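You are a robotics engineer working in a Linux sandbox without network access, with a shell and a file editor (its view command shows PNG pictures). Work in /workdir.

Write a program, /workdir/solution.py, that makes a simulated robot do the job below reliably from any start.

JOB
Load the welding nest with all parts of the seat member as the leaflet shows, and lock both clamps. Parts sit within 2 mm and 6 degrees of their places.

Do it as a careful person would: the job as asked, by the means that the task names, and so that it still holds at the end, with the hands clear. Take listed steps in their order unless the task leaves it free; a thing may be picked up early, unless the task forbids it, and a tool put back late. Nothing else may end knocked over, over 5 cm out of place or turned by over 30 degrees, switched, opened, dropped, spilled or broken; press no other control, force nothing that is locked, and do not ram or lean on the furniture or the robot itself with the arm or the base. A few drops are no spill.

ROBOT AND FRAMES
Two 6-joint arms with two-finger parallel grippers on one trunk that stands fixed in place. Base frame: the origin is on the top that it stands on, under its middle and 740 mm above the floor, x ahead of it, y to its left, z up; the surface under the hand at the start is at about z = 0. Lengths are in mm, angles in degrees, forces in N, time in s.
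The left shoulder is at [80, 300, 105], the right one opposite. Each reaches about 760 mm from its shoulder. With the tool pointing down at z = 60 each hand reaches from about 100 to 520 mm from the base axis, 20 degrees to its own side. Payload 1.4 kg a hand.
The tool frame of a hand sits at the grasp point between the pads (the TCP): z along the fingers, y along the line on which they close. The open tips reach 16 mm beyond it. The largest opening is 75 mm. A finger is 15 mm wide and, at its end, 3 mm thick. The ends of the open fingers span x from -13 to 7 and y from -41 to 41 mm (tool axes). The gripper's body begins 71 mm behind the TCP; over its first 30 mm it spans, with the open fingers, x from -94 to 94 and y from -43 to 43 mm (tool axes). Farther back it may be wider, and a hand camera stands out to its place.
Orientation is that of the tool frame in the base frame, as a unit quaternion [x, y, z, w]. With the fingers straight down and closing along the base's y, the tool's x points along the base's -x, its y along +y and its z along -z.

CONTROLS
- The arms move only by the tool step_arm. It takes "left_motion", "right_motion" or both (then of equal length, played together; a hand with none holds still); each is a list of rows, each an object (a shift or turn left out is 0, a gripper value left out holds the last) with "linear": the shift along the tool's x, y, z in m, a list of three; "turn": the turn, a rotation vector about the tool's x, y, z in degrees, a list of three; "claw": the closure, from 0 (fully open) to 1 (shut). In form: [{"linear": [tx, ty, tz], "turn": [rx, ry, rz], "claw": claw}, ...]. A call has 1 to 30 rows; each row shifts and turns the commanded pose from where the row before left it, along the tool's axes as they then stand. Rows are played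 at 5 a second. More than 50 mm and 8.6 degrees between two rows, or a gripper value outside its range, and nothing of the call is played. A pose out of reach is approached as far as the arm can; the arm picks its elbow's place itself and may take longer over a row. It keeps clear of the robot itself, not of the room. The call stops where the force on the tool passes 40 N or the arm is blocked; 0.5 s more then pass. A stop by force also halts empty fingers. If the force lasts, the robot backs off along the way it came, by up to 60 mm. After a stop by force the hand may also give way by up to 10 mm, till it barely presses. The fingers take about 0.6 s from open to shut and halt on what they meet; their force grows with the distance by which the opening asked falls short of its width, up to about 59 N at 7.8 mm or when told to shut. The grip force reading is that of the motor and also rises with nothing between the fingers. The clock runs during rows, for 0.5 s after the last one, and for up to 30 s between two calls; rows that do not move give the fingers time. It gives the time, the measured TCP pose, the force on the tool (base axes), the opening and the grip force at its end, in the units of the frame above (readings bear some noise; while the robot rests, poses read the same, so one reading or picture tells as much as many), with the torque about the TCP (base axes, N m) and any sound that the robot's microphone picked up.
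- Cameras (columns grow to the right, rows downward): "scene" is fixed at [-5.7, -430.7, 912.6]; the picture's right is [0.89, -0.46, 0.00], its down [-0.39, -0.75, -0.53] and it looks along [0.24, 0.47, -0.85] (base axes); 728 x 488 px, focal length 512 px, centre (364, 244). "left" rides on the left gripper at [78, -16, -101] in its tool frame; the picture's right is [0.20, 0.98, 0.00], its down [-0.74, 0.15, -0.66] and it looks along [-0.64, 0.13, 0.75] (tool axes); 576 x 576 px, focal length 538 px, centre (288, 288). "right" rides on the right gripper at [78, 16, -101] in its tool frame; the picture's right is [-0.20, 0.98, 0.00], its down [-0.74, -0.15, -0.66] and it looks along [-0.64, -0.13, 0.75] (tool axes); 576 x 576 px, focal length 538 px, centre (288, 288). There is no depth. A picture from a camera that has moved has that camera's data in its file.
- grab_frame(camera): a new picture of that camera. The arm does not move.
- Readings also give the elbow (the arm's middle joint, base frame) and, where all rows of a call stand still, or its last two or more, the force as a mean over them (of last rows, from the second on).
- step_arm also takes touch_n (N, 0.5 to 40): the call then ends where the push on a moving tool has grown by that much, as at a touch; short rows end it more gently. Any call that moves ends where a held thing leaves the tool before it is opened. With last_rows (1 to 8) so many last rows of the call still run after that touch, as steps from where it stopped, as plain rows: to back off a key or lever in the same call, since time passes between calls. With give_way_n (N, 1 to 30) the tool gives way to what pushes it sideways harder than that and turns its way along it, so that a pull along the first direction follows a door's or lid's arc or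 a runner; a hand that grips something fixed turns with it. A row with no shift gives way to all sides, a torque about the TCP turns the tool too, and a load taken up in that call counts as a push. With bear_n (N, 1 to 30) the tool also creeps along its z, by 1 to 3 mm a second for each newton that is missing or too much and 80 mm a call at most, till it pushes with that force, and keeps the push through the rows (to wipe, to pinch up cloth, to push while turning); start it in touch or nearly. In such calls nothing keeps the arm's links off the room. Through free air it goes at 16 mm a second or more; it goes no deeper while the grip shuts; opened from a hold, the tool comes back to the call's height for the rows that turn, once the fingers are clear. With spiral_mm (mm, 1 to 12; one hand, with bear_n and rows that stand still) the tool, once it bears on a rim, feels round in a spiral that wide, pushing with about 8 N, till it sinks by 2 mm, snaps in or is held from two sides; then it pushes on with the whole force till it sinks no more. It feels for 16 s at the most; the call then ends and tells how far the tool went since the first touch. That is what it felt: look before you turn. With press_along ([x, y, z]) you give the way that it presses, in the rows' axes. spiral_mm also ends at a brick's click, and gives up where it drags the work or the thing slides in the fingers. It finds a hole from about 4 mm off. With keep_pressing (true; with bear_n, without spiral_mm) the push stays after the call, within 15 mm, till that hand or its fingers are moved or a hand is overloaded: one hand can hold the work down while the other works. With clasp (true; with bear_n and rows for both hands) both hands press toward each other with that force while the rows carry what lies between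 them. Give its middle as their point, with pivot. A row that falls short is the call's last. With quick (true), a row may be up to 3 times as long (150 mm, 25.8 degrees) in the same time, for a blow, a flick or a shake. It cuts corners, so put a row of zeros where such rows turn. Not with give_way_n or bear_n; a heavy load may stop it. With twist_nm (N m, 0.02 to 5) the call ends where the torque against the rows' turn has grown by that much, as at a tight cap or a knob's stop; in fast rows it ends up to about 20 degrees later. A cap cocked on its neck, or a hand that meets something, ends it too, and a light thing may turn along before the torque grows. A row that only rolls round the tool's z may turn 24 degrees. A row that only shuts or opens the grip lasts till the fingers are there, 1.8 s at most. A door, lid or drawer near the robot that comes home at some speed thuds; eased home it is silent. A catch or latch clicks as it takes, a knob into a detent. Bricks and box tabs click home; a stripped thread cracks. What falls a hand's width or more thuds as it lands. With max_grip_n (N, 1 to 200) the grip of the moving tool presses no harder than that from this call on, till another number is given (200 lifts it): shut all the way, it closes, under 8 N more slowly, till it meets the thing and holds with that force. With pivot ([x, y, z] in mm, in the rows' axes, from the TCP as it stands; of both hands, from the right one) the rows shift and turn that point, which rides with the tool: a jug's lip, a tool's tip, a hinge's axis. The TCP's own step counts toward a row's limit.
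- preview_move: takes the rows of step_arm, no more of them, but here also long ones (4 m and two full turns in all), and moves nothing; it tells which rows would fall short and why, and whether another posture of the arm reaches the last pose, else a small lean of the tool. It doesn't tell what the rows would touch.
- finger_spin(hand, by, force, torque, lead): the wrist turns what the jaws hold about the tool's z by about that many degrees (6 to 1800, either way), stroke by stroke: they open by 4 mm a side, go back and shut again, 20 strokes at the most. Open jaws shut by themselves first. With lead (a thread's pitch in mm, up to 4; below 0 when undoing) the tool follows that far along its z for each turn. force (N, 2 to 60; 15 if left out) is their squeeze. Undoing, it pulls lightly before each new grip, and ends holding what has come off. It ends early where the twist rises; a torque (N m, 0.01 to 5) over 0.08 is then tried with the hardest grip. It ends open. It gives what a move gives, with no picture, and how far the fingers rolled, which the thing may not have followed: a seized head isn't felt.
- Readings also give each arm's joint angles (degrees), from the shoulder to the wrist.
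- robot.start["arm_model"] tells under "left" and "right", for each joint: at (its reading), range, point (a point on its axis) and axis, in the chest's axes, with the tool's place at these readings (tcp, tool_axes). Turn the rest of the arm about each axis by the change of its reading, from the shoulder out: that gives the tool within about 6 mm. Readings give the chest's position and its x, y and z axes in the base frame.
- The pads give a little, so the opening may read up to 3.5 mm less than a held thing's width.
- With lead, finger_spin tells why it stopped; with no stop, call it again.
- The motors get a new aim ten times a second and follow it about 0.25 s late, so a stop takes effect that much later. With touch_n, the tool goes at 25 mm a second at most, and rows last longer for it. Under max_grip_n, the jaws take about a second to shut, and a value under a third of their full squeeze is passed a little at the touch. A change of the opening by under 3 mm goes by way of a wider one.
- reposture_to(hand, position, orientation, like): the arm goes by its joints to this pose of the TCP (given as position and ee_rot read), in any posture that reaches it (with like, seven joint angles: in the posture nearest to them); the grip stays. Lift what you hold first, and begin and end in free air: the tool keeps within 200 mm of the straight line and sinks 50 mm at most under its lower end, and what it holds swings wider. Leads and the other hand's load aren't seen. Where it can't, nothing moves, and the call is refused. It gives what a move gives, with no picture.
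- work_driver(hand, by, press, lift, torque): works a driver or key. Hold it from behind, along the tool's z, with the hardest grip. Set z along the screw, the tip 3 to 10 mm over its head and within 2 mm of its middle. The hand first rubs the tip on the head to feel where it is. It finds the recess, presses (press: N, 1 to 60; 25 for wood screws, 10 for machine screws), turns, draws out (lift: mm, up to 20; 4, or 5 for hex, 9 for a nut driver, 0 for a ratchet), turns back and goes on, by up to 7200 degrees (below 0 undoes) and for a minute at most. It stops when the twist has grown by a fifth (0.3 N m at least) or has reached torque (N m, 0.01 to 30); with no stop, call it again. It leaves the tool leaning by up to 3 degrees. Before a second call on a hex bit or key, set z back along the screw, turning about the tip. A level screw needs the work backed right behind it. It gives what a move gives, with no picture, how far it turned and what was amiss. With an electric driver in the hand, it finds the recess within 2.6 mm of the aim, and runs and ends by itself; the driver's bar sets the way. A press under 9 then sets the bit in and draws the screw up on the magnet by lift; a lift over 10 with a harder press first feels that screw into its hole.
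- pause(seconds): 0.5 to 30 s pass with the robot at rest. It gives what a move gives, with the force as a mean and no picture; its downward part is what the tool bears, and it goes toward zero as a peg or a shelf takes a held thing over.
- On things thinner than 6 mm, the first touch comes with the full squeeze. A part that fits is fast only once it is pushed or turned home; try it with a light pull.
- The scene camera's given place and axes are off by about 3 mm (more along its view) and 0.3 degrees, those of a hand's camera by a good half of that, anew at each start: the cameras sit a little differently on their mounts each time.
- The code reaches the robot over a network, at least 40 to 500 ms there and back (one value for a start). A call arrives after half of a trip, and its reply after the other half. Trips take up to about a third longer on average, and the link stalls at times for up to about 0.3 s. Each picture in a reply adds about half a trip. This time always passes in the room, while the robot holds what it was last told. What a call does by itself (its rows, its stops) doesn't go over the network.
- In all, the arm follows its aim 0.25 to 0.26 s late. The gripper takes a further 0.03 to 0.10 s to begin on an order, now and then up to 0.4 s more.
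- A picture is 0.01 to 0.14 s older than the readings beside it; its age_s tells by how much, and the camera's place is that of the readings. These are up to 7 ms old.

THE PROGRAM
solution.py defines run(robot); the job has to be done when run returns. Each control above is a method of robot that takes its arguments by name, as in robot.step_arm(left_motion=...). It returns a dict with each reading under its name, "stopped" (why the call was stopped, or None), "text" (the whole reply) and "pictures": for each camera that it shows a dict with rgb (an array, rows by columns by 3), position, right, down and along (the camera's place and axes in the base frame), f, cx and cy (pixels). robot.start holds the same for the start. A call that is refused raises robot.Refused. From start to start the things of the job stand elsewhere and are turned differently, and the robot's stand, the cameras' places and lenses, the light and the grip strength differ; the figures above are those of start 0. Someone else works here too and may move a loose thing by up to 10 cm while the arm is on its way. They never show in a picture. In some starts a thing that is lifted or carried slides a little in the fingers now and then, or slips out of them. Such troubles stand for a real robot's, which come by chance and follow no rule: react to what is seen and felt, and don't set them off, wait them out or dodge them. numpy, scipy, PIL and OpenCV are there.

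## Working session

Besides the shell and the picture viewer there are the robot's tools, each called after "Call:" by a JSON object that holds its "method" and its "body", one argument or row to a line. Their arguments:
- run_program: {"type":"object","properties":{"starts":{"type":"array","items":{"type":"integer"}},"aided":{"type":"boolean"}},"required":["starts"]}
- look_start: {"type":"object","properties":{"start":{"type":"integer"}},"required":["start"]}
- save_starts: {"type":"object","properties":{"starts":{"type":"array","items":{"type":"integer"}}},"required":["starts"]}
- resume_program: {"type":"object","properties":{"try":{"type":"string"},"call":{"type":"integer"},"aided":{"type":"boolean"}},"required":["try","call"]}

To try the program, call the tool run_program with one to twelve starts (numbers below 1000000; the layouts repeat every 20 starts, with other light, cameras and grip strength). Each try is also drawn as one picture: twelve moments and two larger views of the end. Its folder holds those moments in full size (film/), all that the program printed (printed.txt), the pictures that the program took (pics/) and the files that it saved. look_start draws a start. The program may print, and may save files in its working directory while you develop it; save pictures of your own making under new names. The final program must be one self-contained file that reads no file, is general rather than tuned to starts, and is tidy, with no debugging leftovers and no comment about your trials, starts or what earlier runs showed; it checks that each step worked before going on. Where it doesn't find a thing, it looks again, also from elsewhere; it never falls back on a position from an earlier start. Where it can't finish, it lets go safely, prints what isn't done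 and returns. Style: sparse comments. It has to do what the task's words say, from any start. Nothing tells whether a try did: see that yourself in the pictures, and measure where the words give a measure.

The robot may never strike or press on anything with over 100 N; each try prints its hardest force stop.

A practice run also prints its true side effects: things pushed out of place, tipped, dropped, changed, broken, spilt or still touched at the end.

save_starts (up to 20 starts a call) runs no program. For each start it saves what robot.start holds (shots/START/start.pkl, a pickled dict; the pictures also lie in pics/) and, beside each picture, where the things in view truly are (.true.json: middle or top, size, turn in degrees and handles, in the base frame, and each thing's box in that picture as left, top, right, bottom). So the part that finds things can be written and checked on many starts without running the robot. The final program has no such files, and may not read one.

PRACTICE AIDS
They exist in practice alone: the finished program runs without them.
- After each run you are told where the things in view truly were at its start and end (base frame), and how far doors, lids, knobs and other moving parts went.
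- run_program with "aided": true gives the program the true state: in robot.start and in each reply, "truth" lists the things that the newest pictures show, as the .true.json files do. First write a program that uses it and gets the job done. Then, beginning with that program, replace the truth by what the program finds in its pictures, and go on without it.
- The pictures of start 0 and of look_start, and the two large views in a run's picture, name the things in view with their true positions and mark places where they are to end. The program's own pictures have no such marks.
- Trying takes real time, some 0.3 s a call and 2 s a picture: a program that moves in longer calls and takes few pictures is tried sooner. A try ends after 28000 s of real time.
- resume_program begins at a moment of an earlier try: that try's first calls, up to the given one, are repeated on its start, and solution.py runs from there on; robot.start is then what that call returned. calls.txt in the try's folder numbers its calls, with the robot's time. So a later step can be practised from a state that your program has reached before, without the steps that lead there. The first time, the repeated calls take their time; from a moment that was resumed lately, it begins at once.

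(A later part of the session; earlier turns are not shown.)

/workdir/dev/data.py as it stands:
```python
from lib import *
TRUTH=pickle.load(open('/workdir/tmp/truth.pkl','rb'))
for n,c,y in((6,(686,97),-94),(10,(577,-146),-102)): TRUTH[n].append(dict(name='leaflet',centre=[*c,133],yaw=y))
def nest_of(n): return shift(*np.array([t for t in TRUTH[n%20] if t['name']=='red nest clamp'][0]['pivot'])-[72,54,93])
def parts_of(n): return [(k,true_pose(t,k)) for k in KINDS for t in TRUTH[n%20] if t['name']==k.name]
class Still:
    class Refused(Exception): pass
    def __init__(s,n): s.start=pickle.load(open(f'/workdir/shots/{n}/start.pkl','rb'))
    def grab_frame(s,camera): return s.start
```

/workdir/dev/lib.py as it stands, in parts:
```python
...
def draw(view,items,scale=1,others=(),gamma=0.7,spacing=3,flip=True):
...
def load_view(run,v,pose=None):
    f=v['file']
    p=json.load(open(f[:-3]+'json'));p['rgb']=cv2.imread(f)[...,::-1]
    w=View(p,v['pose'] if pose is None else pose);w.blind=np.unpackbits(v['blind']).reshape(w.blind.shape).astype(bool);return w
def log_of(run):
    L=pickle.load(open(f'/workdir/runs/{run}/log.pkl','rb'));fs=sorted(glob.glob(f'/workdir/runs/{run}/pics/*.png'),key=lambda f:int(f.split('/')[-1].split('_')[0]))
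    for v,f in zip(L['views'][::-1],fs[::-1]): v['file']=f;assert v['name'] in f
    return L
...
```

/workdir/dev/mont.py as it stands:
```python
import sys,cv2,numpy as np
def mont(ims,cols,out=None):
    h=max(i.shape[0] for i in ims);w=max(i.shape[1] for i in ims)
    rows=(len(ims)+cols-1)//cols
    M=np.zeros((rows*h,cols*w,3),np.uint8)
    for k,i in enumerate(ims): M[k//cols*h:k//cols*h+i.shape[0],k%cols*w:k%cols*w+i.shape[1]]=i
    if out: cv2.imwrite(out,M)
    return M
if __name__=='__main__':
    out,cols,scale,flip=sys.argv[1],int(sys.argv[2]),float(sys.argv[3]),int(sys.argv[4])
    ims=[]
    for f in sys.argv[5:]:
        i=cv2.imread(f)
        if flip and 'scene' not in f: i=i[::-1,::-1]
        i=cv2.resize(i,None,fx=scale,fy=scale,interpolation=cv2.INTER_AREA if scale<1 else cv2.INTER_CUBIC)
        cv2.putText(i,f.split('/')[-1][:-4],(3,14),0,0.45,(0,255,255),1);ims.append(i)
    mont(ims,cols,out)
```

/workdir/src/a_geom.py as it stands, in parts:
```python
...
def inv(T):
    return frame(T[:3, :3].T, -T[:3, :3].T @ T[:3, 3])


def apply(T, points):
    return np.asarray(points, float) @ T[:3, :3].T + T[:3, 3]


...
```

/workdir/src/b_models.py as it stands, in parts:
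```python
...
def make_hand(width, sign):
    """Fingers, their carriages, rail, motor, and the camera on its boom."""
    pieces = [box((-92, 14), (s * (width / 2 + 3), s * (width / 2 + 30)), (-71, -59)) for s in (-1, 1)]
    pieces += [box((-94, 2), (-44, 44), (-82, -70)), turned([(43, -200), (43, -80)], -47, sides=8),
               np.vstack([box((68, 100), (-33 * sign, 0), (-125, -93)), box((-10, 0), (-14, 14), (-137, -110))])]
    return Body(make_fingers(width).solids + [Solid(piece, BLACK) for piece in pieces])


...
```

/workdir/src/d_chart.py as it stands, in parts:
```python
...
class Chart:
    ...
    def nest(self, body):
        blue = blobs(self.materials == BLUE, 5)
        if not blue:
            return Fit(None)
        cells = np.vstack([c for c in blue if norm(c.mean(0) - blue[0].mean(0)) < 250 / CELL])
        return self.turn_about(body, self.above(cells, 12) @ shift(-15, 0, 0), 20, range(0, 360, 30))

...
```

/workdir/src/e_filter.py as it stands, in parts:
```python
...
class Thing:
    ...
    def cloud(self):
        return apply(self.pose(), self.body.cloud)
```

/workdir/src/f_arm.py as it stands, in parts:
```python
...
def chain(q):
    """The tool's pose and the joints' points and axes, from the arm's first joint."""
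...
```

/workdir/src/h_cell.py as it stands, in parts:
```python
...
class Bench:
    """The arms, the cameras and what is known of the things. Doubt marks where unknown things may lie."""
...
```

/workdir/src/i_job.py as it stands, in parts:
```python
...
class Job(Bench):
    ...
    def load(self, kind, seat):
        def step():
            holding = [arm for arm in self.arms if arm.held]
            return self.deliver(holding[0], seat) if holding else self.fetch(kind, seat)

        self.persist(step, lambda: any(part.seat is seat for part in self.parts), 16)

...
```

Call:
{"method": "run_program", "body": {
  "starts": [1,0,4,6],
  "aided": true
}}

```text
start 1: the program ran to its end; ended at 958 s after 484 calls; force stops 0; side effects: none; picture: runs/016_start1/film.png
truly, at the start (base frame, mm): narrow channel middle [157.0, 126.0, 9.0], turned -106.0 degrees; short stiffener middle [487.0, 292.0, 16.0], turned 59.0 degrees; flanged pressing middle [339.0, 395.0, 18.0], turned -119.0 degrees; crush tube middle [330.0, -363.0, 16.0], turned -161.0 degrees; seat bracket middle [175.0, -139.0, 15.0], turned -16.0 degrees; crush tube middle [300.0, -158.0, 16.0], turned 85.0 degrees; seat bracket middle [184.0, -226.0, 15.0], turned 167.0 degrees; yellow weld nut middle [434.0, -174.0, 5.0], turned -119.0 degrees; yellow weld nut middle [442.0, -373.0, 5.0], turned 114.0 degrees; yellow weld nut middle [471.0, -307.0, 5.0], turned -153.0 degrees; red nest clamp middle [417.0, 104.0, 106.0], turned to 98.0 degrees (shut -3.0, open 98.0); orange nest clamp middle [417.0, -4.0, 106.0], turned to 98.0 degrees (shut -3.0, open 98.0); leaflet middle [720.0, 123.0, 133.0], turned -95.0 degrees
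truly, at the end (base frame, mm): narrow channel middle [315.0, 50.0, 39.0], turned -90.0 degrees; flanged pressing middle [315.0, 50.0, 48.0], turned 90.0 degrees; seat bracket middle [315.0, -8.0, 82.0], turned -90.0 degrees; seat bracket middle [315.0, 108.0, 82.0], turned 90.0 degrees; yellow weld nut middle [315.0, -30.0, 74.0], turned -120.0 degrees; yellow weld nut middle [315.0, 22.0, 74.0], turned -180.0 degrees; yellow weld nut middle [315.0, 78.0, 74.0], turned -180.0 degrees; yellow weld nut middle [315.0, 130.0, 74.0], turned -61.0 degrees
truly, parts that move: red nest clamp turns from -3 (shut) to 98 (open) degrees: 98 at the start, -0.2 to 98 on the way, -0.2 at the end; orange nest clamp turns from -3 (shut) to 98 (open) degrees: 98 at the start, -0.2 to 98 on the way, -0.2 at the end

start 0: the program ran to its end; ended at 1123 s after 608 calls; force stops 0; side effects: none; picture: runs/016_start0/film.png
truly, at the start (base frame, mm): narrow channel middle [132.0, 75.0, 9.0], turned -68.0 degrees; short stiffener middle [441.0, 422.0, 16.0], turned -177.0 degrees; flanged pressing middle [260.0, 389.0, 18.0], turned -70.0 degrees; seat bracket middle [503.0, 207.0, 15.0], turned 16.0 degrees; seat bracket middle [230.0, -145.0, 15.0], turned 81.0 degrees; yellow weld nut middle [199.0, -319.0, 5.0], turned 26.0 degrees; yellow weld nut middle [306.0, -106.0, 5.0], turned 12.0 degrees; yellow weld nut middle [506.0, 52.0, 5.0], turned -76.0 degrees; yellow weld nut middle [60.0, -113.0, 5.0], turned 172.0 degrees; red nest clamp middle [417.0, 154.0, 106.0], turned to 98.0 degrees (shut -3.0, open 98.0); orange nest clamp middle [417.0, 46.0, 106.0], turned to 98.0 degrees (shut -3.0, open 98.0); leaflet middle [696.0, 137.0,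 133.0], turned -89.0 degrees
truly, at the end (base frame, mm): narrow channel middle [315.0, 100.0, 39.0], turned -90.0 degrees; flanged pressing middle [315.0, 100.0, 48.0], turned -90.0 degrees; seat bracket middle [315.0, 42.0, 82.0], turned -90.0 degrees; seat bracket middle [315.0, 158.0, 82.0], turned 90.0 degrees; yellow weld nut middle [315.0, 72.0, 74.0], turned 0.0 degrees; yellow weld nut middle [315.0, 20.0, 74.0], turned -58.0 degrees; yellow weld nut middle [315.0, 128.0, 74.0], turned 180.0 degrees; yellow weld nut middle [315.0, 180.0, 74.0], turned 60.0 degrees
truly, parts that move: red nest clamp turns from -3 (shut) to 98 (open) degrees: 98 at the start, -0.2 to 98 on the way, -0.2 at the end; orange nest clamp turns from -3 (shut) to 98 (open) degrees: 98 at the start, -0.2 to 98 on the way, -0.2 at the end

start 4: the program ran to its end; ended at 1040 s after 533 calls; force stops 0; side effects: none; picture: runs/016_start4/film.png
truly, at the start (base frame, mm): narrow channel middle [101.0, 558.0, 9.0], turned -118.0 degrees; short stiffener middle [502.0, 430.0, 16.0], turned 37.0 degrees; flanged pressing middle [354.0, 659.0, 18.0], turned -96.0 degrees; crush tube middle [415.0, 109.0, 16.0], turned 109.0 degrees; seat bracket middle [332.0, 19.0, 15.0], turned -68.0 degrees; crush tube middle [309.0, 110.0, 16.0], turned -50.0 degrees; seat bracket middle [56.0, 112.0, 15.0], turned -41.0 degrees; yellow weld nut middle [166.0, 266.0, 5.0], turned -58.0 degrees; yellow weld nut middle [168.0, 171.0, 5.0], turned -15.0 degrees; yellow weld nut middle [463.0, 261.0, 5.0], turned -64.0 degrees; yellow weld nut middle [431.0, -112.0, 5.0], turned -47.0 degrees; orange nest clamp middle [417.0, 246.0, 107.0], turned to 97.2 degrees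 (shut -3.0, open 98.0); red nest clamp middle [417.0, 354.0, 106.0], turned to 98.0 degrees (shut -3.0, open 98.0); leaflet middle [716.0, 309.0, 133.0], turned -90.0 degrees
truly, at the end (base frame, mm): narrow channel middle [315.0, 300.0, 39.0], turned -90.0 degrees; flanged pressing middle [315.0, 300.0, 48.0], turned 90.0 degrees; seat bracket middle [315.0, 242.0, 82.0], turned -90.0 degrees; seat bracket middle [315.0, 358.0, 82.0], turned 90.0 degrees; yellow weld nut middle [315.0, 272.0, 74.0], turned 121.0 degrees; yellow weld nut middle [315.0, 380.0, 74.0], turned -180.0 degrees; yellow weld nut middle [315.0, 328.0, 74.0], turned -180.0 degrees; red nest clamp middle [369.0, 354.0, 121.0], turned to -0.2 degrees (shut -3.0, open 98.0)
truly, parts that move: orange nest clamp turns from -3 (shut) to 98 (open) degrees: 97.2 at the start, -0.2 to 97.3 on the way, -0.2 at the end; red nest clamp turns from -3 (shut) to 98 (open) degrees: 98 at the start, -0.2 to 98 on the way, -0.2 at the end

start 6: the program ran to its end; ended at 1189 s after 584 calls; force stops 0; side effects: nest nut is still touched; picture: runs/016_start6/film.png
truly, at the start (base frame, mm): narrow channel middle [168.0, 532.0, 9.0], turned -8.0 degrees; short stiffener middle [539.0, 410.0, 16.0], turned -74.0 degrees; flanged pressing middle [392.0, 519.0, 18.0], turned 66.0 degrees; crush tube middle [177.0, 242.0, 16.0], turned -97.0 degrees; seat bracket middle [220.0, -96.0, 15.0], turned -178.0 degrees; crush tube middle [444.0, 5.0, 16.0], turned 114.0 degrees; seat bracket middle [143.0, -187.0, 15.0], turned 73.0 degrees; yellow weld nut middle [216.0, 67.0, 5.0], turned -178.0 degrees; yellow weld nut middle [324.0, 19.0, 5.0], turned -92.0 degrees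; red nest clamp middle [417.0, 254.0, 106.0], turned to 98.0 degrees (shut -3.0, open 98.0); orange nest clamp middle [417.0, 146.0, 106.0], turned to 98.0 degrees (shut -3.0, open 98.0)
truly, at the end (base frame, mm): narrow channel middle [315.0, 200.0, 39.0], turned -90.0 degrees; flanged pressing middle [315.0, 200.0, 48.0], turned 90.0 degrees; seat bracket middle [315.0, 142.0, 82.0], turned -90.0 degrees; seat bracket middle [315.0, 258.0, 82.0], turned 90.0 degrees; yellow weld nut middle [315.0, 280.0, 74.0], turned -180.0 degrees; yellow weld nut middle [315.0, 172.0, 74.0], turned 120.0 degrees; yellow weld nut middle [454.0, 207.0, 58.0], turned 148.0 degrees; yellow weld nut middle [315.0, 120.0, 74.0], turned -179.0 degrees; red nest clamp middle [417.0, 254.0, 106.0], turned to 98.0 degrees (shut -3.0, open 98.0); orange nest clamp middle [417.0, 146.0, 106.0], turned to 98.0 degrees (shut -3.0, open 98.0); leaflet middle [686.0, 97.0, 133.0], turned -94.0 degrees
truly, parts that move: red nest clamp turns from -3 (shut) to 98 (open) degrees: 98 at the start, 98 to 98 on the way, 98 at the end; orange nest clamp turns from -3 (shut) to 98 (open) degrees: 98 at the start, 98 to 98 on the way, 98 at the end
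EXC 584 Trouble('no free way')
```

```bash
cd /workdir; cat > dev/ev.sh <<'E'
#!/bin/bash
# events of a run
for d in /workdir/runs/$1_start*; do echo "== $(basename $d) $(tail -1 $d/log.txt | cut -d']' -f1) pics $(ls $d/pics/*.png | wc -l) stops $(grep -c SET_DOWN $d/log.txt)"; grep "SLID\|REPLY\|TROUBLE in \(fetch\|deliver\|swing\)\|Error\|NOTE" $d/log.txt | grep -v "heard: click'\]$" | cut -c1-${2:-200} | awk '{k=$0;sub(/^[^]]*\]/,"",k);if(k!=p)print;p=k}' | head -${3:-10}; done
E
chmod +x dev/ev.sh; dev/ev.sh 016; grep -v " at \[\|settle" runs/016_start6/log.txt | grep -B14 -A5 -m1 "no free way" | cut -c1-190; grep -h SEAT runs/016*/log.txt | cut -d']' -f2 | sort | awk '{printf "%s |", $0} END{print ""}' | sed 's/ *SEAT//g; s/  */ /g'
```

```text
== 016_start0 [608 t1123 c145 pics 140 stops 0
[183 t381 c60]   SLID stiffener [-1.3  0.  -8.1  0.7  1.2 -0.2]
[208 t424 c64]   REPLY ['stopped in row 10 (left hand): the held thing left the tool; the commanded pose is now the measured one']
[208 t424 c64]   TROUBLE in fetch : stopped in row 10 (left hand): the held thing left the tool; the commanded pose is now the measured one
[460 t824 c120]   TROUBLE in fetch : the yellow weld nut is not where it was
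[516 t914 c131]   SLID nut [ 0.1 -0.6  6.2  0.2 -0.2  0.1]
[519 t930 c134]   SLID nut [-0.8 -0.5 -5.1 -0.1  6.  -0.7]
[525 t938 c135]   SLID nut [ 1.4 -0.4 -2.4 -0.4 -5.6 -0.2]
== 016_start1 [484 t958 c134 pics 121 stops 2
[39 t102 c15]   SLID channel [ 0.6 -0.1 -9.1 -0.7 -1.  -0.3]
[398 t772 c119]   SLID nut [ 2.6  1.   2.5 -5.3 -2.6 14.2]
== 016_start4 [533 t1040 c183 pics 148 stops 2
[143 t345 c60]   TROUBLE in fetch : the crush tube is not where it was
== 016_start6 [584 t1188 c198 pics 144 stops 10
[437 t921 c134]   TROUBLE in fetch : the fingers missed the yellow weld nut
[468 t968 c141]   TROUBLE in fetch : the yellow weld nut is not where it was
[494 t1014 c150]   TROUBLE in fetch : the fingers missed the yellow weld nut
[575 t1152 c182]   TROUBLE in deliver : no free way
[555 t1123 c177]     see nest 0.67 n329 d [ 0.7  2.1 -1.5  0.5  0.1 -0.1] 
[555 t1123 c177]     see nut 0.80 n93 d [-1.9 -2.1 -1.  -0.6  0.5 -0.5] vs truth [ 0.  -0.9  0.2] tilt 0
[555 t1123 c178]   review left   [1, 2, 1, 1, 2, 4] doubt 442
[555 t1123 c178] PICK left    
[560 t1131 c178]     see nest 0.58 n124 d [ 0.7 -0.4 -0.5 -0.4  0.   0.1] 
[560 t1131 c178]     see nut 0.77 n113 d [-1.  -0.2  0.  -0.3  0.3 -0.2] vs truth [-0.3 -1.3  0.2] tilt 0
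[565 t1138 c179]     see nest 0.61 n122 d [ 0.3 -0.  -1.4  0.1 -0.2 -0.2] 
[565 t1138 c179]     see nut 0.79 n123 d [ 0.9  1.5  1.1  1.2 -0.3  0.5] vs truth [-0.4 -1.2  0.3] tilt 0
[573 t1149 c179]     width 17.8
[575 t1152 c179]     see nut 0.87 n33 d [  3.3   2.8   2.9   2.1  -0.7 -15.5] vs truth [-0.8  0.3  0. ] tilt 1
[575 t1152 c180]     see nest 0.58 n331 d [-0.6 -0.2  0.4 -0.   0.4 -0. ] 
[575 t1152 c180] DELIVER left 
[575 t1152 c180]   stop [220. 560.   0.   0.   0. -60.]
[575 t1152 c180] SET_DOWN left 
[575 t1152 c182]   TROUBLE in set_down : no free way
[575 t1152 c182]   TROUBLE in deliver : no free way
[575 t1152 c182] RECOVER
[576 t1157 c182] DELIVER left 
[576 t1157 c182]   stop [220. 560.   0.   0.   0. -60.]
[576 t1157 c182] SET_DOWN left 
 bracket [ 0.1 0. -0.2 0.2 -0.1 -0.3 | bracket [ 0.1 0.2 -0.2 -0. 0.3 0. | bracket [ 0.1 -0. -0.4 0.1 0. 0.4 | bracket [ 0.2 -0.2 -0.5 0. 0.5 0.5 | bracket [-0.2 0.3 0.1 0.1 0.2 -0.1 | bracket [-0.2 -0.2 -0.1 0.1 0.4 -0. | bracket [-0.3 0.4 -0.1 0.1 0.4 0.4 | bracket [0. 0.5 0.3 0.2 0.3 0.2 | channel [ 0. -0. -0.6 -0.2 -0.3 0.1 | channel [-0.2 -0.1 -1. -0.3 0.6 0.1 | channel [-0.2 -0.5 -1.4 -0.9 0.6 0.1 | channel [-0.4 -0.5 -1.7 -1. 0.8 0.2 | nut [ 0. -0. -0.5 0.8 -0.5 0.6 | nut [ 0.1 0.2 0. 0.3 -0.2 0.1 | nut [ 0.1 -0.2 0.3 -0.3 -0.3 1.2 | nut [ 0.2 -0.2 -0.6 0.6 0.2 0.3 | nut [ 0.3 0.2 0.1 0.3 -0.5 0.2 | nut [ 0.3 0.2 0.1 0.4 -0.4 0.1 | nut [ 0.4 0.3 0.4 0.4 -0.3 -0.4 | nut [ 0.4 -0. -0.5 0. 0. 0.1 | nut [ 0.4 -0.2 0.3 -0.3 -0.4 0. | nut [ 0.5 0.2 0.4 0.4 -0.3 -0.3 | nut [-0. -0.2 0.3 -0.3 -0.2 0.1 | nut [-0.2 -0. -0.7 1. 0. 0.1 | nut [-0.3 0.4 -0.8 0.9 -0.1 -0.3 | nut [-0.3 -0.1 -0.6 -0.5 -0.3 -0.6 | nut [-0.4 -0. -0.8 -0.3 -0. 0.1 | pressing [ 0.1 -0.1 -0.9 0. -0.4 0.2 | pressing [ 0.7 0.1 -0. -0.3 0.2 0. | pressing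 [-0. 0. -0.9 -0.6 0.5 0.1 | pressing [-0.1 -0.1 -1. -0.8 0.5 0.2 | stiffener [ 0.9 -0.8 0.4 -0.4 0.4 0.1 | stiffener [ 1.3 -0.6 0.5 -0.4 0.5 0. | stiffener [-0. 0.1 -1.3 -0.8 0.3 0. | stiffener [-0.5 0.3 -0.5 -0.4 -0.3 -0.1 | tube [ 0. 0. -0. 0. -0.3 0. | tube [ 0. -0.2 0.1 -0. -0.4 0. | tube [ 0.1 0. -0.3 -0.2 -0.3 0. | tube [-0. 0.2 0.1 -0.1 -0.4 0. | tube [-0. 0.3 0.1 0.6 -0.2 0. | tube [-0.1 0.2 -1.4 0.3 0. 0. | tube [-0.1 0.4 -1.1 0.5 -0.2 0. | tube [-0.3 -0.1 -1. -0.1 -0.3 0. |
```

```bash
cd /workdir; cat > dev/crop.py <<'E'
"""crop.py cols size run:call[-call] ... ; centre crops of overlays"""
import sys,glob,cv2
from mont import mont
cols,size=int(sys.argv[1]),int(sys.argv[2]);ims=[]
for a in sys.argv[3:]:
    run,c=a.split(':');r,s=run.split('_');lo,hi=(c.split('-')*2)[:2] if '-' in c else (c,c)
    for f in sorted(glob.glob(f'/workdir/runs/{int(r):03d}_start{s}/ov/*.jpg'),key=lambda f:int(f.split('/')[-1][:-4])):
        n=int(f.split('/')[-1][:-4])
        if int(lo)<=n<=int(hi):
            im=cv2.imread(f);top=im[:18,:].copy()
            if size>0 and im.shape[0]==576: im=im[330-size//2:330+size//2,288-size//2:288+size//2].copy();im[:18]=top[:,:im.shape[1]]
            else: k=abs(size)/im.shape[1];im=cv2.resize(im,None,fx=k,fy=k,interpolation=cv2.INTER_AREA);im[:18]=top[:,:im.shape[1]]
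            ims.append(im)
mont(ims,cols,'/workdir/tmp/m.png')
E
python3 dev/crop.py 6 260 16_0:510-526 16_1:392-402 16_6:427-437 16_6:485-494 16_6:565-575; grep -v " at \[\|see nest" runs/016_start6/log.txt | awk -F'[[ ]' '($2>=420 && $2<=437)||($2>=478 && $2<=494)' | cut -c1-170 | grep -v review; grep -h "plan\|stop \[" runs/016_start6/log.txt | awk -F'[[ ]' '$2>=400' | cut -c1-150 | uniq -f3 | head -12
```

```text
[427 t908 c133]     settle 2.0/1.5 in 7
[428 t908 c134]     see nut 0.79 n125 d [-2.2  1.1 -0.7 -0.4  0.5  1.2] vs truth [ 0.8 -1.2  0.3] tilt 0
[435 t918 c134]     settle 4.7/0.8 in 7
[436 t919 c134]     width 0.0
[437 t921 c134]   TROUBLE in pick : the fingers missed the yellow weld nut
[437 t921 c134]   TROUBLE in fetch : the fingers missed the yellow weld nut
[437 t921 c134] RECOVER
[484 t997 c149]     settle 7.5/1.5 in 7
[485 t997 c150]     see nut 0.77 n119 d [ 0.3  0.6 -0.6  1.3 -0.6 -1. ] vs truth [-0.4 -1.4  0.6] tilt 0
[492 t1011 c150]     settle 8.8/0.8 in 7
[493 t1012 c150]     width 0.0
[494 t1014 c150]   TROUBLE in pick : the fingers missed the yellow weld nut
[494 t1014 c150]   TROUBLE in fetch : the fingers missed the yellow weld nut
[494 t1014 c150] RECOVER
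[412 t876 c130]   plan nut [472.9 184.6  -0.   -0.   -0.   29.3] 24 left (0, 0, 24, 0) q [-10.8  38.9 -15.   66.2 -24.3  81.5] give 2
[439 t923 c136]   plan nut [473.7 183.2  -0.   -0.    0.   27.1] 25 left (0, 0, 24, 0) q [-10.5  40.3 -16.4  67.7 -25.1  84.1] give 3
[466 t964 c140]   plan nut [471.9 182.2   0.2   0.   -0.   27.5] 30 left (0, 0, 24, 0) q [-10.3  40.1 -16.6  68.3 -25.3  83.8] give 3
[469 t968 c147]   plan nut [458.5 177.6   0.2  -0.    0.   37.9] 96 left (45, -7, 24, 0) q [-11.2  46.3 -27.   80.8 -25.7  88. ] give 99
[496 t1016 c157]   plan nut [458.1 177.4   0.1  -0.   -0.1  39.1] 95 left (45, -7, 24, 0) q [-11.3  46.4 -27.   80.3 -26.2  86.5] give 99
[525 t1068 c166]   plan nut [454.7 177.9   0.   -0.1  -0.1  44.5] 103 left (45, -7, 24, 0) q [-11.4  43.3 -21.3  75.5 -26.4  80.6] give 99
[553 t1113 c176]   plan nut [452.8 178.3  -0.3  -0.2  -0.2  44.4] 127 left (45, 0, 32, 0) q [ -8.3  34.8  -5.8  61.5 -33.8  83.4] give 99
[575 t1152 c180]   stop [220. 560.   0.   0.   0. -60.]
```

View /workdir/tmp/m.png

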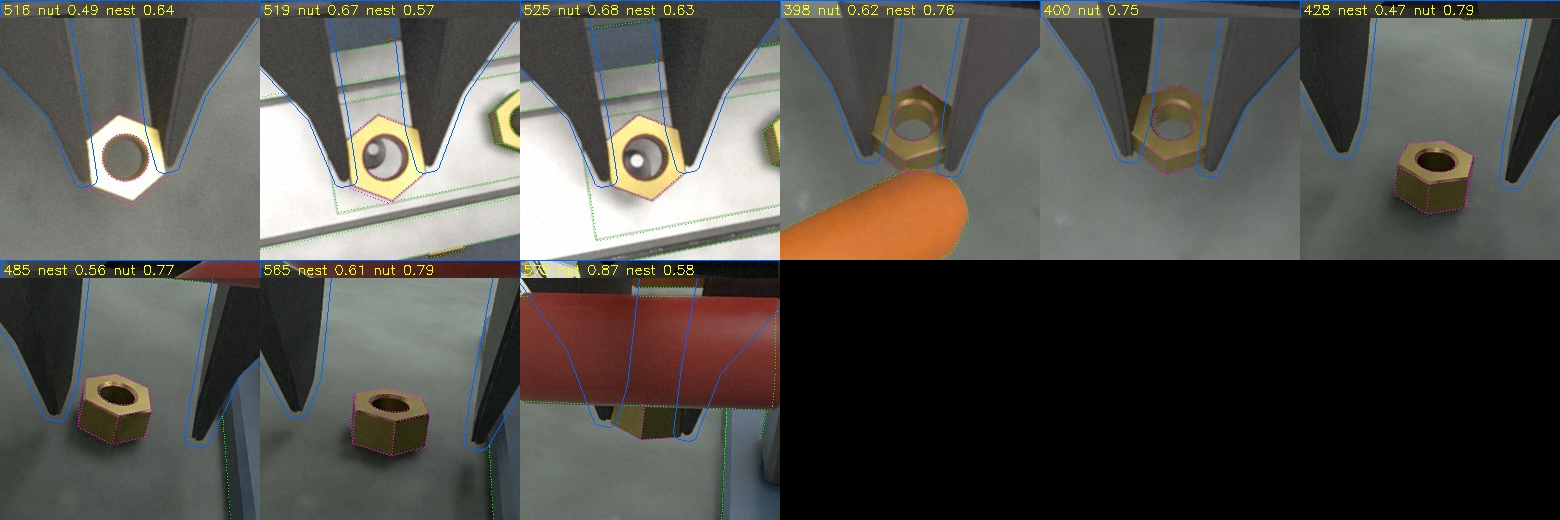

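```bash
cd /workdir; cat > dev/mv.py <<'E'
from lib import *
L=pickle.load(open(f'runs/{sys.argv[1]}/log.pkl','rb'));np.set_printoptions(precision=1,formatter={'float':lambda x:f'{x:4.1f}'})
for m in L['moves']:
    if int(sys.argv[2])<=m['n']<=int(sys.argv[3]):
        g=m['path'][-1];print(m['n'],'want',g-m['q0'],'got',m['q']-m['q0'],'lead',m['aim']-m['q'],'err',apply(chain(m['q'])[0],(0,0,10))-apply(chain(g)[0],(0,0,10)),'F',np.rint(m['F']).astype(int))
E
python3 dev/mv.py 016_start6 419 435;python3 dev/mv.py 016_start6 477 488; cat runs/016*/log.txt | grep settle | awk '{split($(NF-2),a,"/"); n[a[2]]++; c[a[2]]+=$NF; if(a[1]>a[2])f[a[2]]++; if(a[1]>2.5)g[a[2]]++} END{for(k in n) print k,n[k],c[k]/n[k],f[k],g[k]}'
```

```text
420 want [-0.5  2.9 -1.5  1.1 -0.7  3.1] got [-0.4  2.5 -1.7  1.1 -0.6  3.1] lead [-0.5  1.7 -1.6  1.5 -1.1  0.6] err [ 2.2  0.6  4.0] F [-6  2  0]
421 want [-0.1  0.4  0.3  0.1 -0.1  0.1] got [-0.0 -0.0  0.1  0.1 -0.0 -0.0] lead [-0.5  1.9  0.3  1.5 -1.1  0.7] err [ 1.7  0.6  3.4] F [0 2 3]
422 want [-0.1  0.3  0.2  0.0 -0.1  0.1] got [-0.0 -0.0  0.0  0.0 -0.0  0.1] lead [-0.5  2.1  0.7  1.5 -1.2  0.6] err [ 1.6  0.5  3.3] F [1 2 4]
423 want [-0.1  0.3  0.2 -0.0 -0.1  0.0] got [ 0.0  0.0 -0.0 -0.0 -0.1  0.0] lead [-0.5  2.2  0.8  1.2 -1.1  0.6] err [ 1.7  0.3  3.2] F [0 3 4]
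424 want [-0.1  0.3  0.2 -0.0  0.0 -0.0] got [-0.0  0.0  0.0 -0.0  0.0  0.0] lead [-0.5  2.4  0.9  0.9 -1.1  0.6] err [ 1.4  0.3  3.2] F [0 3 6]
425 want [-0.1  0.3  0.2 -0.1  0.0 -0.0] got [ 0.0  0.1 -0.0 -0.0 -0.2  0.0] lead [-0.6  2.5  1.0  0.5 -0.8  0.5] err [ 1.6  0.0  3.1] F [-3  4  5]
426 want [-0.1  0.3  0.2 -0.1  0.2 -0.0] got [-0.0 -0.1  0.2 -0.2  0.1 -0.0] lead [-0.5  2.7  1.0  0.3  0.3  0.5] err [ 1.3 -0.1  2.8] F [4 2 8]
427 want [-0.1  0.3  0.1 -0.1  0.2 -0.0] got [ 0.0  0.0 -0.1 -0.0  0.0 -0.1] lead [-0.6  2.7  1.1 -0.2  1.2  0.5] err [ 1.2  0.0  2.5] F [0 2 7]
429 want [-0.3 -0.7  2.9 -2.9  0.2 -0.9] got [ 0.2 -1.3  2.0 -2.2  0.0 -0.6] lead [-0.9 -0.4  1.9 -1.6  1.3 -1.2] err [ 2.9  2.7  8.4] F [8 2 5]
430 want [-0.3  0.6  0.9 -0.8  0.2 -0.3] got [ 0.0 -0.1  0.3 -0.2  0.1 -0.3] lead [-1.0  3.2  2.0 -1.8  1.3 -1.0] err [ 1.9  1.5  7.3] F [ 4  5 14]
431 want [-0.3  0.7  0.6 -0.6  0.2  0.0] got [ 0.0 -0.0  0.1 -0.0 -0.1 -0.2] lead [-1.2  3.2  2.2 -2.1  1.5 -0.7] err [ 1.3  1.3  7.1] F [ 5  6 14]
432 want [-0.3  0.7  0.5 -0.6  0.2  0.2] got [ 0.0  0.0  0.0 -0.0  0.0  0.1] lead [-1.3  3.2  2.4 -2.4  1.6  0.5] err [ 1.4  1.3  6.9] F [ 4  5 14]
433 want [-0.3  0.7  0.5 -0.5  0.2  0.2] got [-0.0 -0.1  0.1 -0.1  0.0  0.0] lead [-1.4  3.2  2.5 -2.5  1.7  0.8] err [ 1.3  1.3  6.9] F [ 6  5 16]
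434 want [-0.3  0.7  0.3 -0.4  0.2  0.2] got [ 0.0  0.1 -0.1  0.1 -0.1 -0.0] lead [-1.6  3.2  2.8 -2.8  1.9  0.9] err [ 1.3  1.2  6.7] F [ 4  6 15]
435 want [-0.3  0.7  0.4 -0.4  0.2  0.2] got [-0.0 -0.0  0.0  0.0 -0.0  0.1] lead [-1.7  3.2  2.9 -3.0  1.9  0.8] err [ 1.5  1.3  6.8] F [ 4  5 15]
477 want [-0.6 -0.7  4.0 -3.9 -0.2 -2.9] got [-0.1 -1.4  5.3 -3.6 -0.3 -3.0] lead [-1.3 -0.5  0.8 -2.4 -0.9 -1.7] err [-4.8  4.5  1.1] F [9 4 4]
478 want [-0.6  0.6 -1.1 -0.5  0.2 -0.0] got [-0.2  0.4 -0.9  0.3  0.6 -0.2] lead [-1.8  2.6 -1.6 -3.2 -0.5 -1.5] err [-3.4  5.3  1.1] F [-11   8   2]
479 want [-0.6  0.3 -0.2 -0.7 -0.2  0.2] got [-0.0  0.0 -0.0  0.1  0.0  0.1] lead [-2.1  2.8 -1.6 -3.3 -1.2 -0.7] err [-2.4  5.7  1.5] F [-10  10   3]
480 want [-0.6  0.3 -0.2 -0.7 -0.2  0.1] got [-0.0  0.2 -0.4  0.3  0.1  0.4] lead [-2.3  2.6 -1.4 -3.6 -1.4 -0.4] err [-2.3  5.9  1.6] F [-8  8  3]
481 want [-0.6  0.1  0.1 -1.1 -0.3 -0.3] got [-0.0 -0.0  0.0  0.0  0.0 -0.0] lead [-2.3  2.6 -0.3 -3.7 -1.6 -2.0] err [-2.5  6.1  1.5] F [-8 10  6]
482 want [-0.6  0.0  0.2 -1.3 -0.4 -0.3] got [-0.0 -0.2  0.4 -0.1 -0.0 -0.0] lead [-2.3  2.7  0.4 -3.7 -1.8 -2.1] err [-4.1  6.3  1.6] F [ 1  9 10]
483 want [-0.6  0.2 -0.2 -1.2 -0.4 -0.3] got [-0.0  0.2 -0.4  0.1 -0.0 -0.1] lead [-2.3  2.5 -0.6 -3.9 -2.0 -2.2] err [-3.3  6.0  1.2] F [-8 11  6]
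484 want [-0.6  0.0  0.1 -1.3 -0.4 -0.2] got [ 0.0 -0.1  0.2 -0.0  0.0 -0.1] lead [-2.3  2.6  0.2 -3.8 -2.2 -2.2] err [-3.9  6.5  1.5] F [-4  9  7]
486 want [-0.6  1.1 -0.8 -0.8 -1.1  0.6] got [ 0.1  0.7 -1.3  1.1 -0.0  1.4] lead [-2.4  2.8 -0.9 -4.5 -3.1 -0.1] err [-2.6  9.0  4.9] F [-10   9   4]
487 want [-0.6  0.4  0.5 -1.7 -1.2 -0.8] got [ 0.0 -0.2  0.4 -0.1  0.0 -0.6] lead [-2.3  3.0  1.7 -4.2 -3.6 -2.3] err [-3.7  9.2  4.6] F [ 1 10 12]
488 want [-0.6  0.4  0.2 -1.9 -1.2 -0.3] got [ 0.1 -0.0  0.1 -0.0 -0.4 -0.3] lead [-2.4  2.9  1.7 -4.4 -3.2 -2.2] err [-5.2  8.7  4.2] F [ 0 10 12]
1.2 32 1.6875  
0.8 23 4.82609 7 6
0.9 44 2.56818  
2.0 44 1.18182 1 1
1.5 57 1.7193 5 4
2 16 0.375  
2.5 62 0.967742  
3 16 0.25  3
```

```bash
cd /workdir; cat > dev/clr.py <<'E'
from data import *
run=sys.argv[1];L=log_of(run);b=Bench(Still(0));ims=[]
for v in L['views']:
    if v['n'] in eval(sys.argv[2]):
        i=int(v['name']=='right');o=[o for o in v['obs'] if o['name']=='nest'][0];T=inv(o['fit'])@v['tool'][i];h=make_hand(round(v['w'][i]),1-2*i)
        pts=apply(inv(T),b.nest.body.cloud);print(v['n'],T[:3,3],'x',T[:3,0],'z',T[:3,2],v['w'][i])
        for k,s in enumerate(h.solids):
            d=(pts@s.planes[:,:3].T+s.planes[:,3]).max(1);j=d.argmin()
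            if d[j]<14: print('   solid',k,f'{d[j]:.1f}','tool',pts[j].round(),'nest',b.nest.body.cloud[j].round())
        w=load_view('',v,o['cam']);ims.append(draw(w,[(b.nest.body,o['fit'])]))
mont(ims,3,'tmp/m.png')
E
python3 dev/clr.py 016_start6 428,485,565
```

```text
428 [159.45  -9.64  27.29] x [ 0.05  0.91 -0.41] z [-0.03 -0.41 -0.91] 40.9
   solid 3 12.4 tool [-57. -13. -26.] nest [145. -51.  74.]
   solid 4 8.2 tool [-56. -19. -36.] nest [139. -45.  84.]
   solid 5 7.4 tool [ 23. -43. -78.] nest [119.  46.  90.]
   solid 6 8.3 tool [ 22. -50. -79.] nest [113.  46.  91.]
   solid 10 13.3 tool [ 36. -37. -86.] nest [127.  60.  92.]
485 [140.68  -8.07  25.84] x [ 0.02  0.93 -0.38] z [-0.15 -0.37 -0.92] 33.9
   solid 0 13.5 tool [-60.   8. -28.] nest [151. -54.  73.]
   solid 1 7.4 tool [-58.  13. -41.] nest [158. -48.  84.]
   solid 2 9.3 tool [-63.  13. -43.] nest [158. -51.  87.]
   solid 3 9.2 tool [  9. -29.  17.] nest [109.  -3.  10.]
   solid 4 7.0 tool [-58. -13. -42.] nest [133. -46.  88.]
   solid 5 8.2 tool [-61. -13. -44.] nest [133. -48.  91.]
   solid 6 9.3 tool [ 23. -55. -50.] nest [94. 36. 70.]
565 [136.74 -14.71  22.07] x [ 0.02  0.85 -0.52] z [-0.01 -0.52 -0.85] 44.1
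   solid 0 12.6 tool [-57.  16. -25.] nest [151. -51.  73.]
   solid 1 9.1 tool [-57.  17. -35.] nest [153. -45.  82.]
   solid 2 9.8 tool [ 24.  19. -81.] nest [157.  48.  78.]
   solid 3 2.4 tool [  4. -27.  12.] nest [109. -17.  10.]
   solid 4 9.6 tool [-60. -17. -39.] nest [119. -45.  86.]
   solid 5 4.3 tool [ 17. -50. -67.] nest [87. 36. 70.]
   solid 6 1.9 tool [-93. -54. -66.] nest [ 81. -59. 126.]
   solid 7 10.5 tool [ 24.  19. -81.] nest [157.  48.  78.]
   solid 8 7.3 tool [-95. -51. -87.] nest [ 84. -49. 146.]
   solid 9 9.2 tool [ -19.  -41. -156.] nest [ 96.  52. 165.]
   solid 10 2.6 tool [ 27. -18. -99.] nest [120.  60.  93.]
```

View /workdir/tmp/m.png

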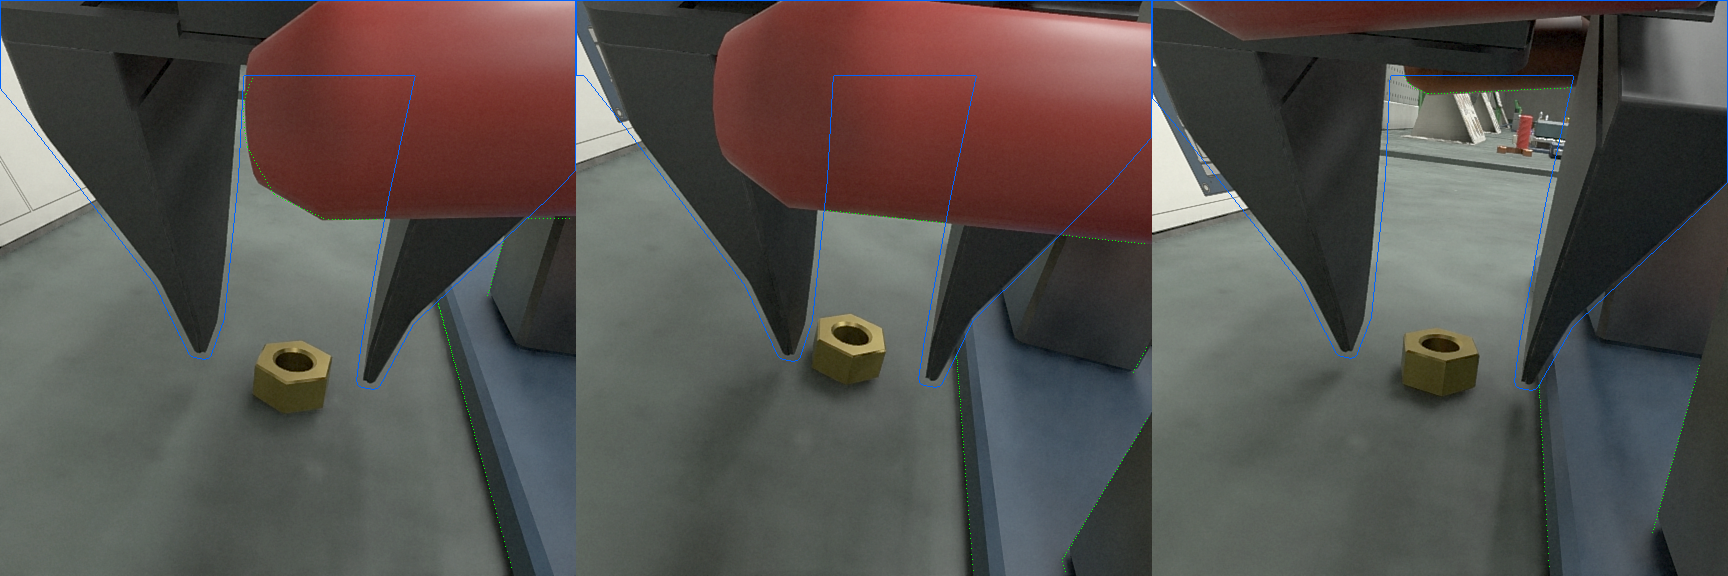

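```bash
cd /workdir; grep settle runs/016*/log.txt | awk '{split($(NF-2),a,"/"); if(a[1]>a[2]+0.1) print}' | cut -c6-90; for r in 0 1 4; do grep -h "plan\|stop \[" runs/016_start$r/log.txt | awk '{e=$0; sub(/^[^]]*\][^]]*\] */,"",e); if(e+0>9||/stop/) print}' | cut -c1-150| uniq -f3; done | head -24
```

```text
016_start0/log.txt:[437 t785 c115]     settle 3.2/2.0 in 7
016_start0/log.txt:[513 t910 c130]     settle 3.0/0.8 in 7
016_start6/log.txt:[427 t908 c133]     settle 2.0/1.5 in 7
016_start6/log.txt:[435 t918 c134]     settle 4.7/0.8 in 7
016_start6/log.txt:[454 t947 c137]     settle 4.0/1.5 in 7
016_start6/log.txt:[462 t958 c138]     settle 5.5/0.8 in 7
016_start6/log.txt:[484 t997 c149]     settle 7.5/1.5 in 7
016_start6/log.txt:[492 t1011 c150]     settle 8.8/0.8 in 7
016_start6/log.txt:[513 t1047 c158]     settle 5.2/1.5 in 7
016_start6/log.txt:[521 t1062 c159]     settle 12.1/0.8 in 7
016_start6/log.txt:[541 t1098 c168]     settle 6.1/1.5 in 7
016_start6/log.txt:[549 t1108 c169]     settle 7.4/0.8 in 7
016_start6/log.txt:[572 t1148 c179]     settle 1.3/0.8 in 7
[243 t482 c74]   plan bracket [ 224.6 -149.4    0.     0.     0.1   80.3] 32 right (0, 0, 8, 0) q [ 49.5   5.4  32.4  45.7   5.1 -32. ] give inf
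[243 t482 c74]   plan bracket [493.7 205.7  -0.   -0.    0.   15.8] 27 left (0, 0, 8, 0) q [ -8.8  57.8 -50.4  73.6   2.7 -23.5] give 0
[329 t609 c92]   plan nut [502.2  52.2  -0.    0.   -0.    7.8] 49 right (30, 0, -32, 0) q [ 25.   59.9 -41.   59.5  30.6 109. ] give 99
[371 t675 c102]   plan nut [502.   52.1  -0.    0.   -0.    7.9] 15 left (0, 0, -16, 0) q [-19.2  61.5 -51.8  79.2 -15.6 -87.1] give 1
[371 t675 c104]   plan nut [ 194.5 -319.5    0.    -0.    -0.    20. ] 13 left (0, 0, 44, 0) q [-73.5  59.7 -44.5  32.4 -18.9  19.8] give 12
[406 t728 c110]   plan nut [501.9  52.   -0.    0.   -0.    8.1] 16 left (0, 0, -16, 0) q [-19.3  61.4 -51.8  79.3 -15.3 -86.7] give 2
[454 t803 c119]   plan nut [501.9  52.   -0.    0.   -0.    8.2] 15 left (0, 0, -16, 0) q [-18.8  61.4 -51.3  79.1 -15.9 -86.8] give 1
[461 t824 c122]   plan nut [501.7  51.3  -0.   -0.   -0.   44.4] 14 right (0, 0, -32, 0) q [ 24.5  69.1 -59.   72.1  31.9 101.1] give 8
[483 t868 c125]   plan nut [499.   51.2  -0.    0.   -0.   43.3] 13 right (0, 0, -32, 0) q [ 24.6  65.6 -51.9  67.8  32.5 102.6] give 8
[492 t883 c129]   plan nut [499.3  51.2  -0.    0.   -0.   43.8] 13 right (0, 0, -32, 0) q [ 24.6  66.7 -54.   69.1  32.7 102.1] give 8
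[202 t399 c52]   plan bracket [ 184.9 -228.8   -0.    -0.     0.   167. ] 14 right (180, 0, 0, 0) q [ 29.3 -26.6  59.3  57.    0.9  44.9] give 0
[231 t444 c59]   plan bracket [ 184.9 -228.7   -0.    -0.     0.   167.1] 35 right (180, 0, -16, 0) q [19.1 -9.8 53.3 60.1  9.6 33.8] give inf
[244 t475 c61]   stop [160. -20.   0.   0.   0.   0.]
[282 t558 c78]   plan nut [478.    7.1  -0.    0.   -0.   32.7] 49 right (15, 0, -38, 0) q [ 19.4  57.  -32.3  62.8  38.4  95.2] give 99
[317 t624 c91]   plan nut [477.8   7.2  -0.    0.   -0.   32.7] 49 right (15, 0, -38, 0) q [ 19.7  56.7 -32.3  62.8  38.   95.4] give 99
[346 t677 c102]   plan nut [477.8   7.9  -0.    0.   -0.   32.8] 49 right (15, 0, -38, 0) q [ 19.7  57.4 -33.5  63.8  38.3  95.6] give 99
[378 t727 c115]   plan nut [477.7   8.   -0.    0.   -0.   32.8] 62 left (15, -7, -8, 0) q [-27.3  60.2 -50.8  76.2  -7.7 -72.7] give 99
[398 t772 c120]   stop [340. 420.   0.   0.   0. 120.]
[176 t394 c70]   plan stiffener [503.8 435.9  -0.1   0.   -0.   36.9] 42 left (0, 0, 8, 25) q [ 19.9  54.7 -46.3  72.3  -0.3 -18. ] give 99
[192 t420 c74]   stop [100. 600.   0.   0.   0. 180.]
[323 t632 c110]   plan nut [166.6 269.7   0.1  -0.    0.    2.7] 11 left (0, 0, -32, 0) q [-75.2  -5.8  58.8  61.5  17.9  36.1] give 3
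[323 t632 c119]   plan nut [465.2 265.3  -0.   -0.   -0.   57.3] 62 left (45, 0, -8, 0) q [  2.2  45.3 -23.5  73.2  -7.8 -41.3] give 99
[360 t693 c126]   plan nut [166.6 269.7   0.1  -0.    0.    2.6] 10 left (0, 0, -32, 0) q [-74.9  -6.1  58.8  61.4  17.9  36.7] give 3
[360 t693 c133]   plan nut [465.2 265.3  -0.   -0.   -0.   57.5] 62 left (45, 0, -8, 0) q [  1.9  44.6 -22.3  72.1  -7.7 -41.6] give 99
```

```bash
cd /workdir; python3 dev/mv.py 016_start0 430 437; python3 dev/mv.py 016_start0 506 513
```

```text
430 want [-0.1 -1.6  6.5 -3.6  0.6  0.3] got [-0.2 -0.3  4.7 -3.4  1.0  0.2] lead [-0.9 -1.9  3.0 -2.6  0.0 -0.8] err [ 3.1  4.8 -1.2] F [4 6 2]
431 want [-0.1 -1.4  2.4 -0.7 -0.3  0.0] got [-0.2 -0.1  1.5 -0.9 -0.3 -0.0] lead [-0.9 -2.4  2.5 -2.3 -1.5 -0.5] err [ 3.0  2.8 -5.9] F [5 7 2]
432 want [ 0.0 -1.4  0.9  0.2 -0.2  0.0] got [-0.0 -1.2  1.4 -0.1 -0.0  0.0] lead [-0.9 -1.6  1.5 -1.0 -1.8 -0.3] err [-0.7 -0.4 -3.6] F [5 7 2]
433 want [ 0.0 -0.2 -0.5  0.2 -0.2  0.0] got [-0.0  0.1 -2.0  0.5 -0.3 -0.0] lead [-0.8 -1.8  0.2  0.0 -1.6 -0.1] err [ 2.9  3.1  5.1] F [ 0  0 -4]
434 want [ 0.0 -0.2  1.5 -0.1  0.1  0.0] got [ 0.0 -0.2  2.0  0.0  0.1  0.0] lead [-0.7 -1.6  1.2 -0.6 -1.2  0.1] err [-1.4 -1.9 -2.6] F [6 9 3]
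435 want [ 0.0 -0.1 -0.5 -0.1  0.1  0.0] got [ 0.1 -0.1 -1.6  0.0 -0.0  0.2] lead [-0.7 -1.7  0.2 -1.4 -0.8  0.1] err [ 1.9  2.8  5.2] F [ 1  2 -1]
436 want [ 0.0 -0.0  1.1 -0.2  0.0 -0.2] got [ 0.1  0.0  0.1 -0.3  0.1 -0.1] lead [-0.6 -1.7  2.4 -2.3 -0.6 -0.8] err [ 1.8  3.5  4.6] F [5 6 3]
437 want [ 0.0 -0.0  1.0 -0.1  0.0 -0.1] got [ 0.0 -0.0  0.9 -0.7  0.0  0.0] lead [-0.5 -1.6  2.0 -1.8 -0.3 -1.2] err [ 1.7  2.5  1.0] F [6 7 3]
507 want [ 0.2  0.4  0.2 -0.0 -0.0  0.0] got [ 0.2  0.0  1.2 -0.1  0.1 -0.1] lead [-0.7  1.8 -1.8  1.1  0.0 -1.1] err [-2.6 -0.7 -1.0] F [-4 -1  1]
508 want [ 0.2  0.4 -1.0 -0.0 -0.1  0.1] got [ 0.1  0.1 -0.0 -0.0  0.0  0.0] lead [-0.4  2.9 -3.1  1.0 -0.7 -0.5] err [-2.2 -1.6 -1.3] F [-8 -3  1]
509 want [ 0.2  0.4 -1.0 -0.0 -0.1  0.1] got [ 0.1  0.8 -2.2  0.1 -0.1  0.1] lead [-0.4  2.1 -1.4  0.7 -1.4  0.0] err [ 2.7  0.8  2.3] F [-10  -5  -1]
510 want [ 0.1 -0.4  1.1 -0.0 -0.1  0.1] got [-0.0 -0.5  2.2 -0.6  0.1  0.1] lead [-0.3  0.0 -1.1  1.1 -2.1  0.2] err [-0.9 -1.0 -3.2] F [11  4  2]
511 want [ 0.1  0.1 -1.0  0.4 -0.1 -0.1] got [ 0.0 -0.0 -0.0 -0.0  0.0  0.0] lead [-0.4  0.4 -3.2  2.1 -2.1 -0.2] err [-1.6 -1.1 -4.0] F [3 1 0]
512 want [ 0.1  0.1 -1.1  0.4 -0.1 -0.1] got [ 0.0 -0.0  0.0 -0.0 -0.1 -0.0] lead [-0.4  0.9 -3.6  2.3 -2.1 -0.6] err [-1.7 -1.2 -4.4] F [4 1 0]
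513 want [ 0.1  0.1 -1.1  0.4 -0.1 -0.1] got [-0.0  0.1 -0.1  0.1  0.0 -0.1] lead [-0.4  1.4 -3.6  2.4 -2.2 -1.0] err [-1.8 -1.2 -4.5] F [-2 -2  0]
```

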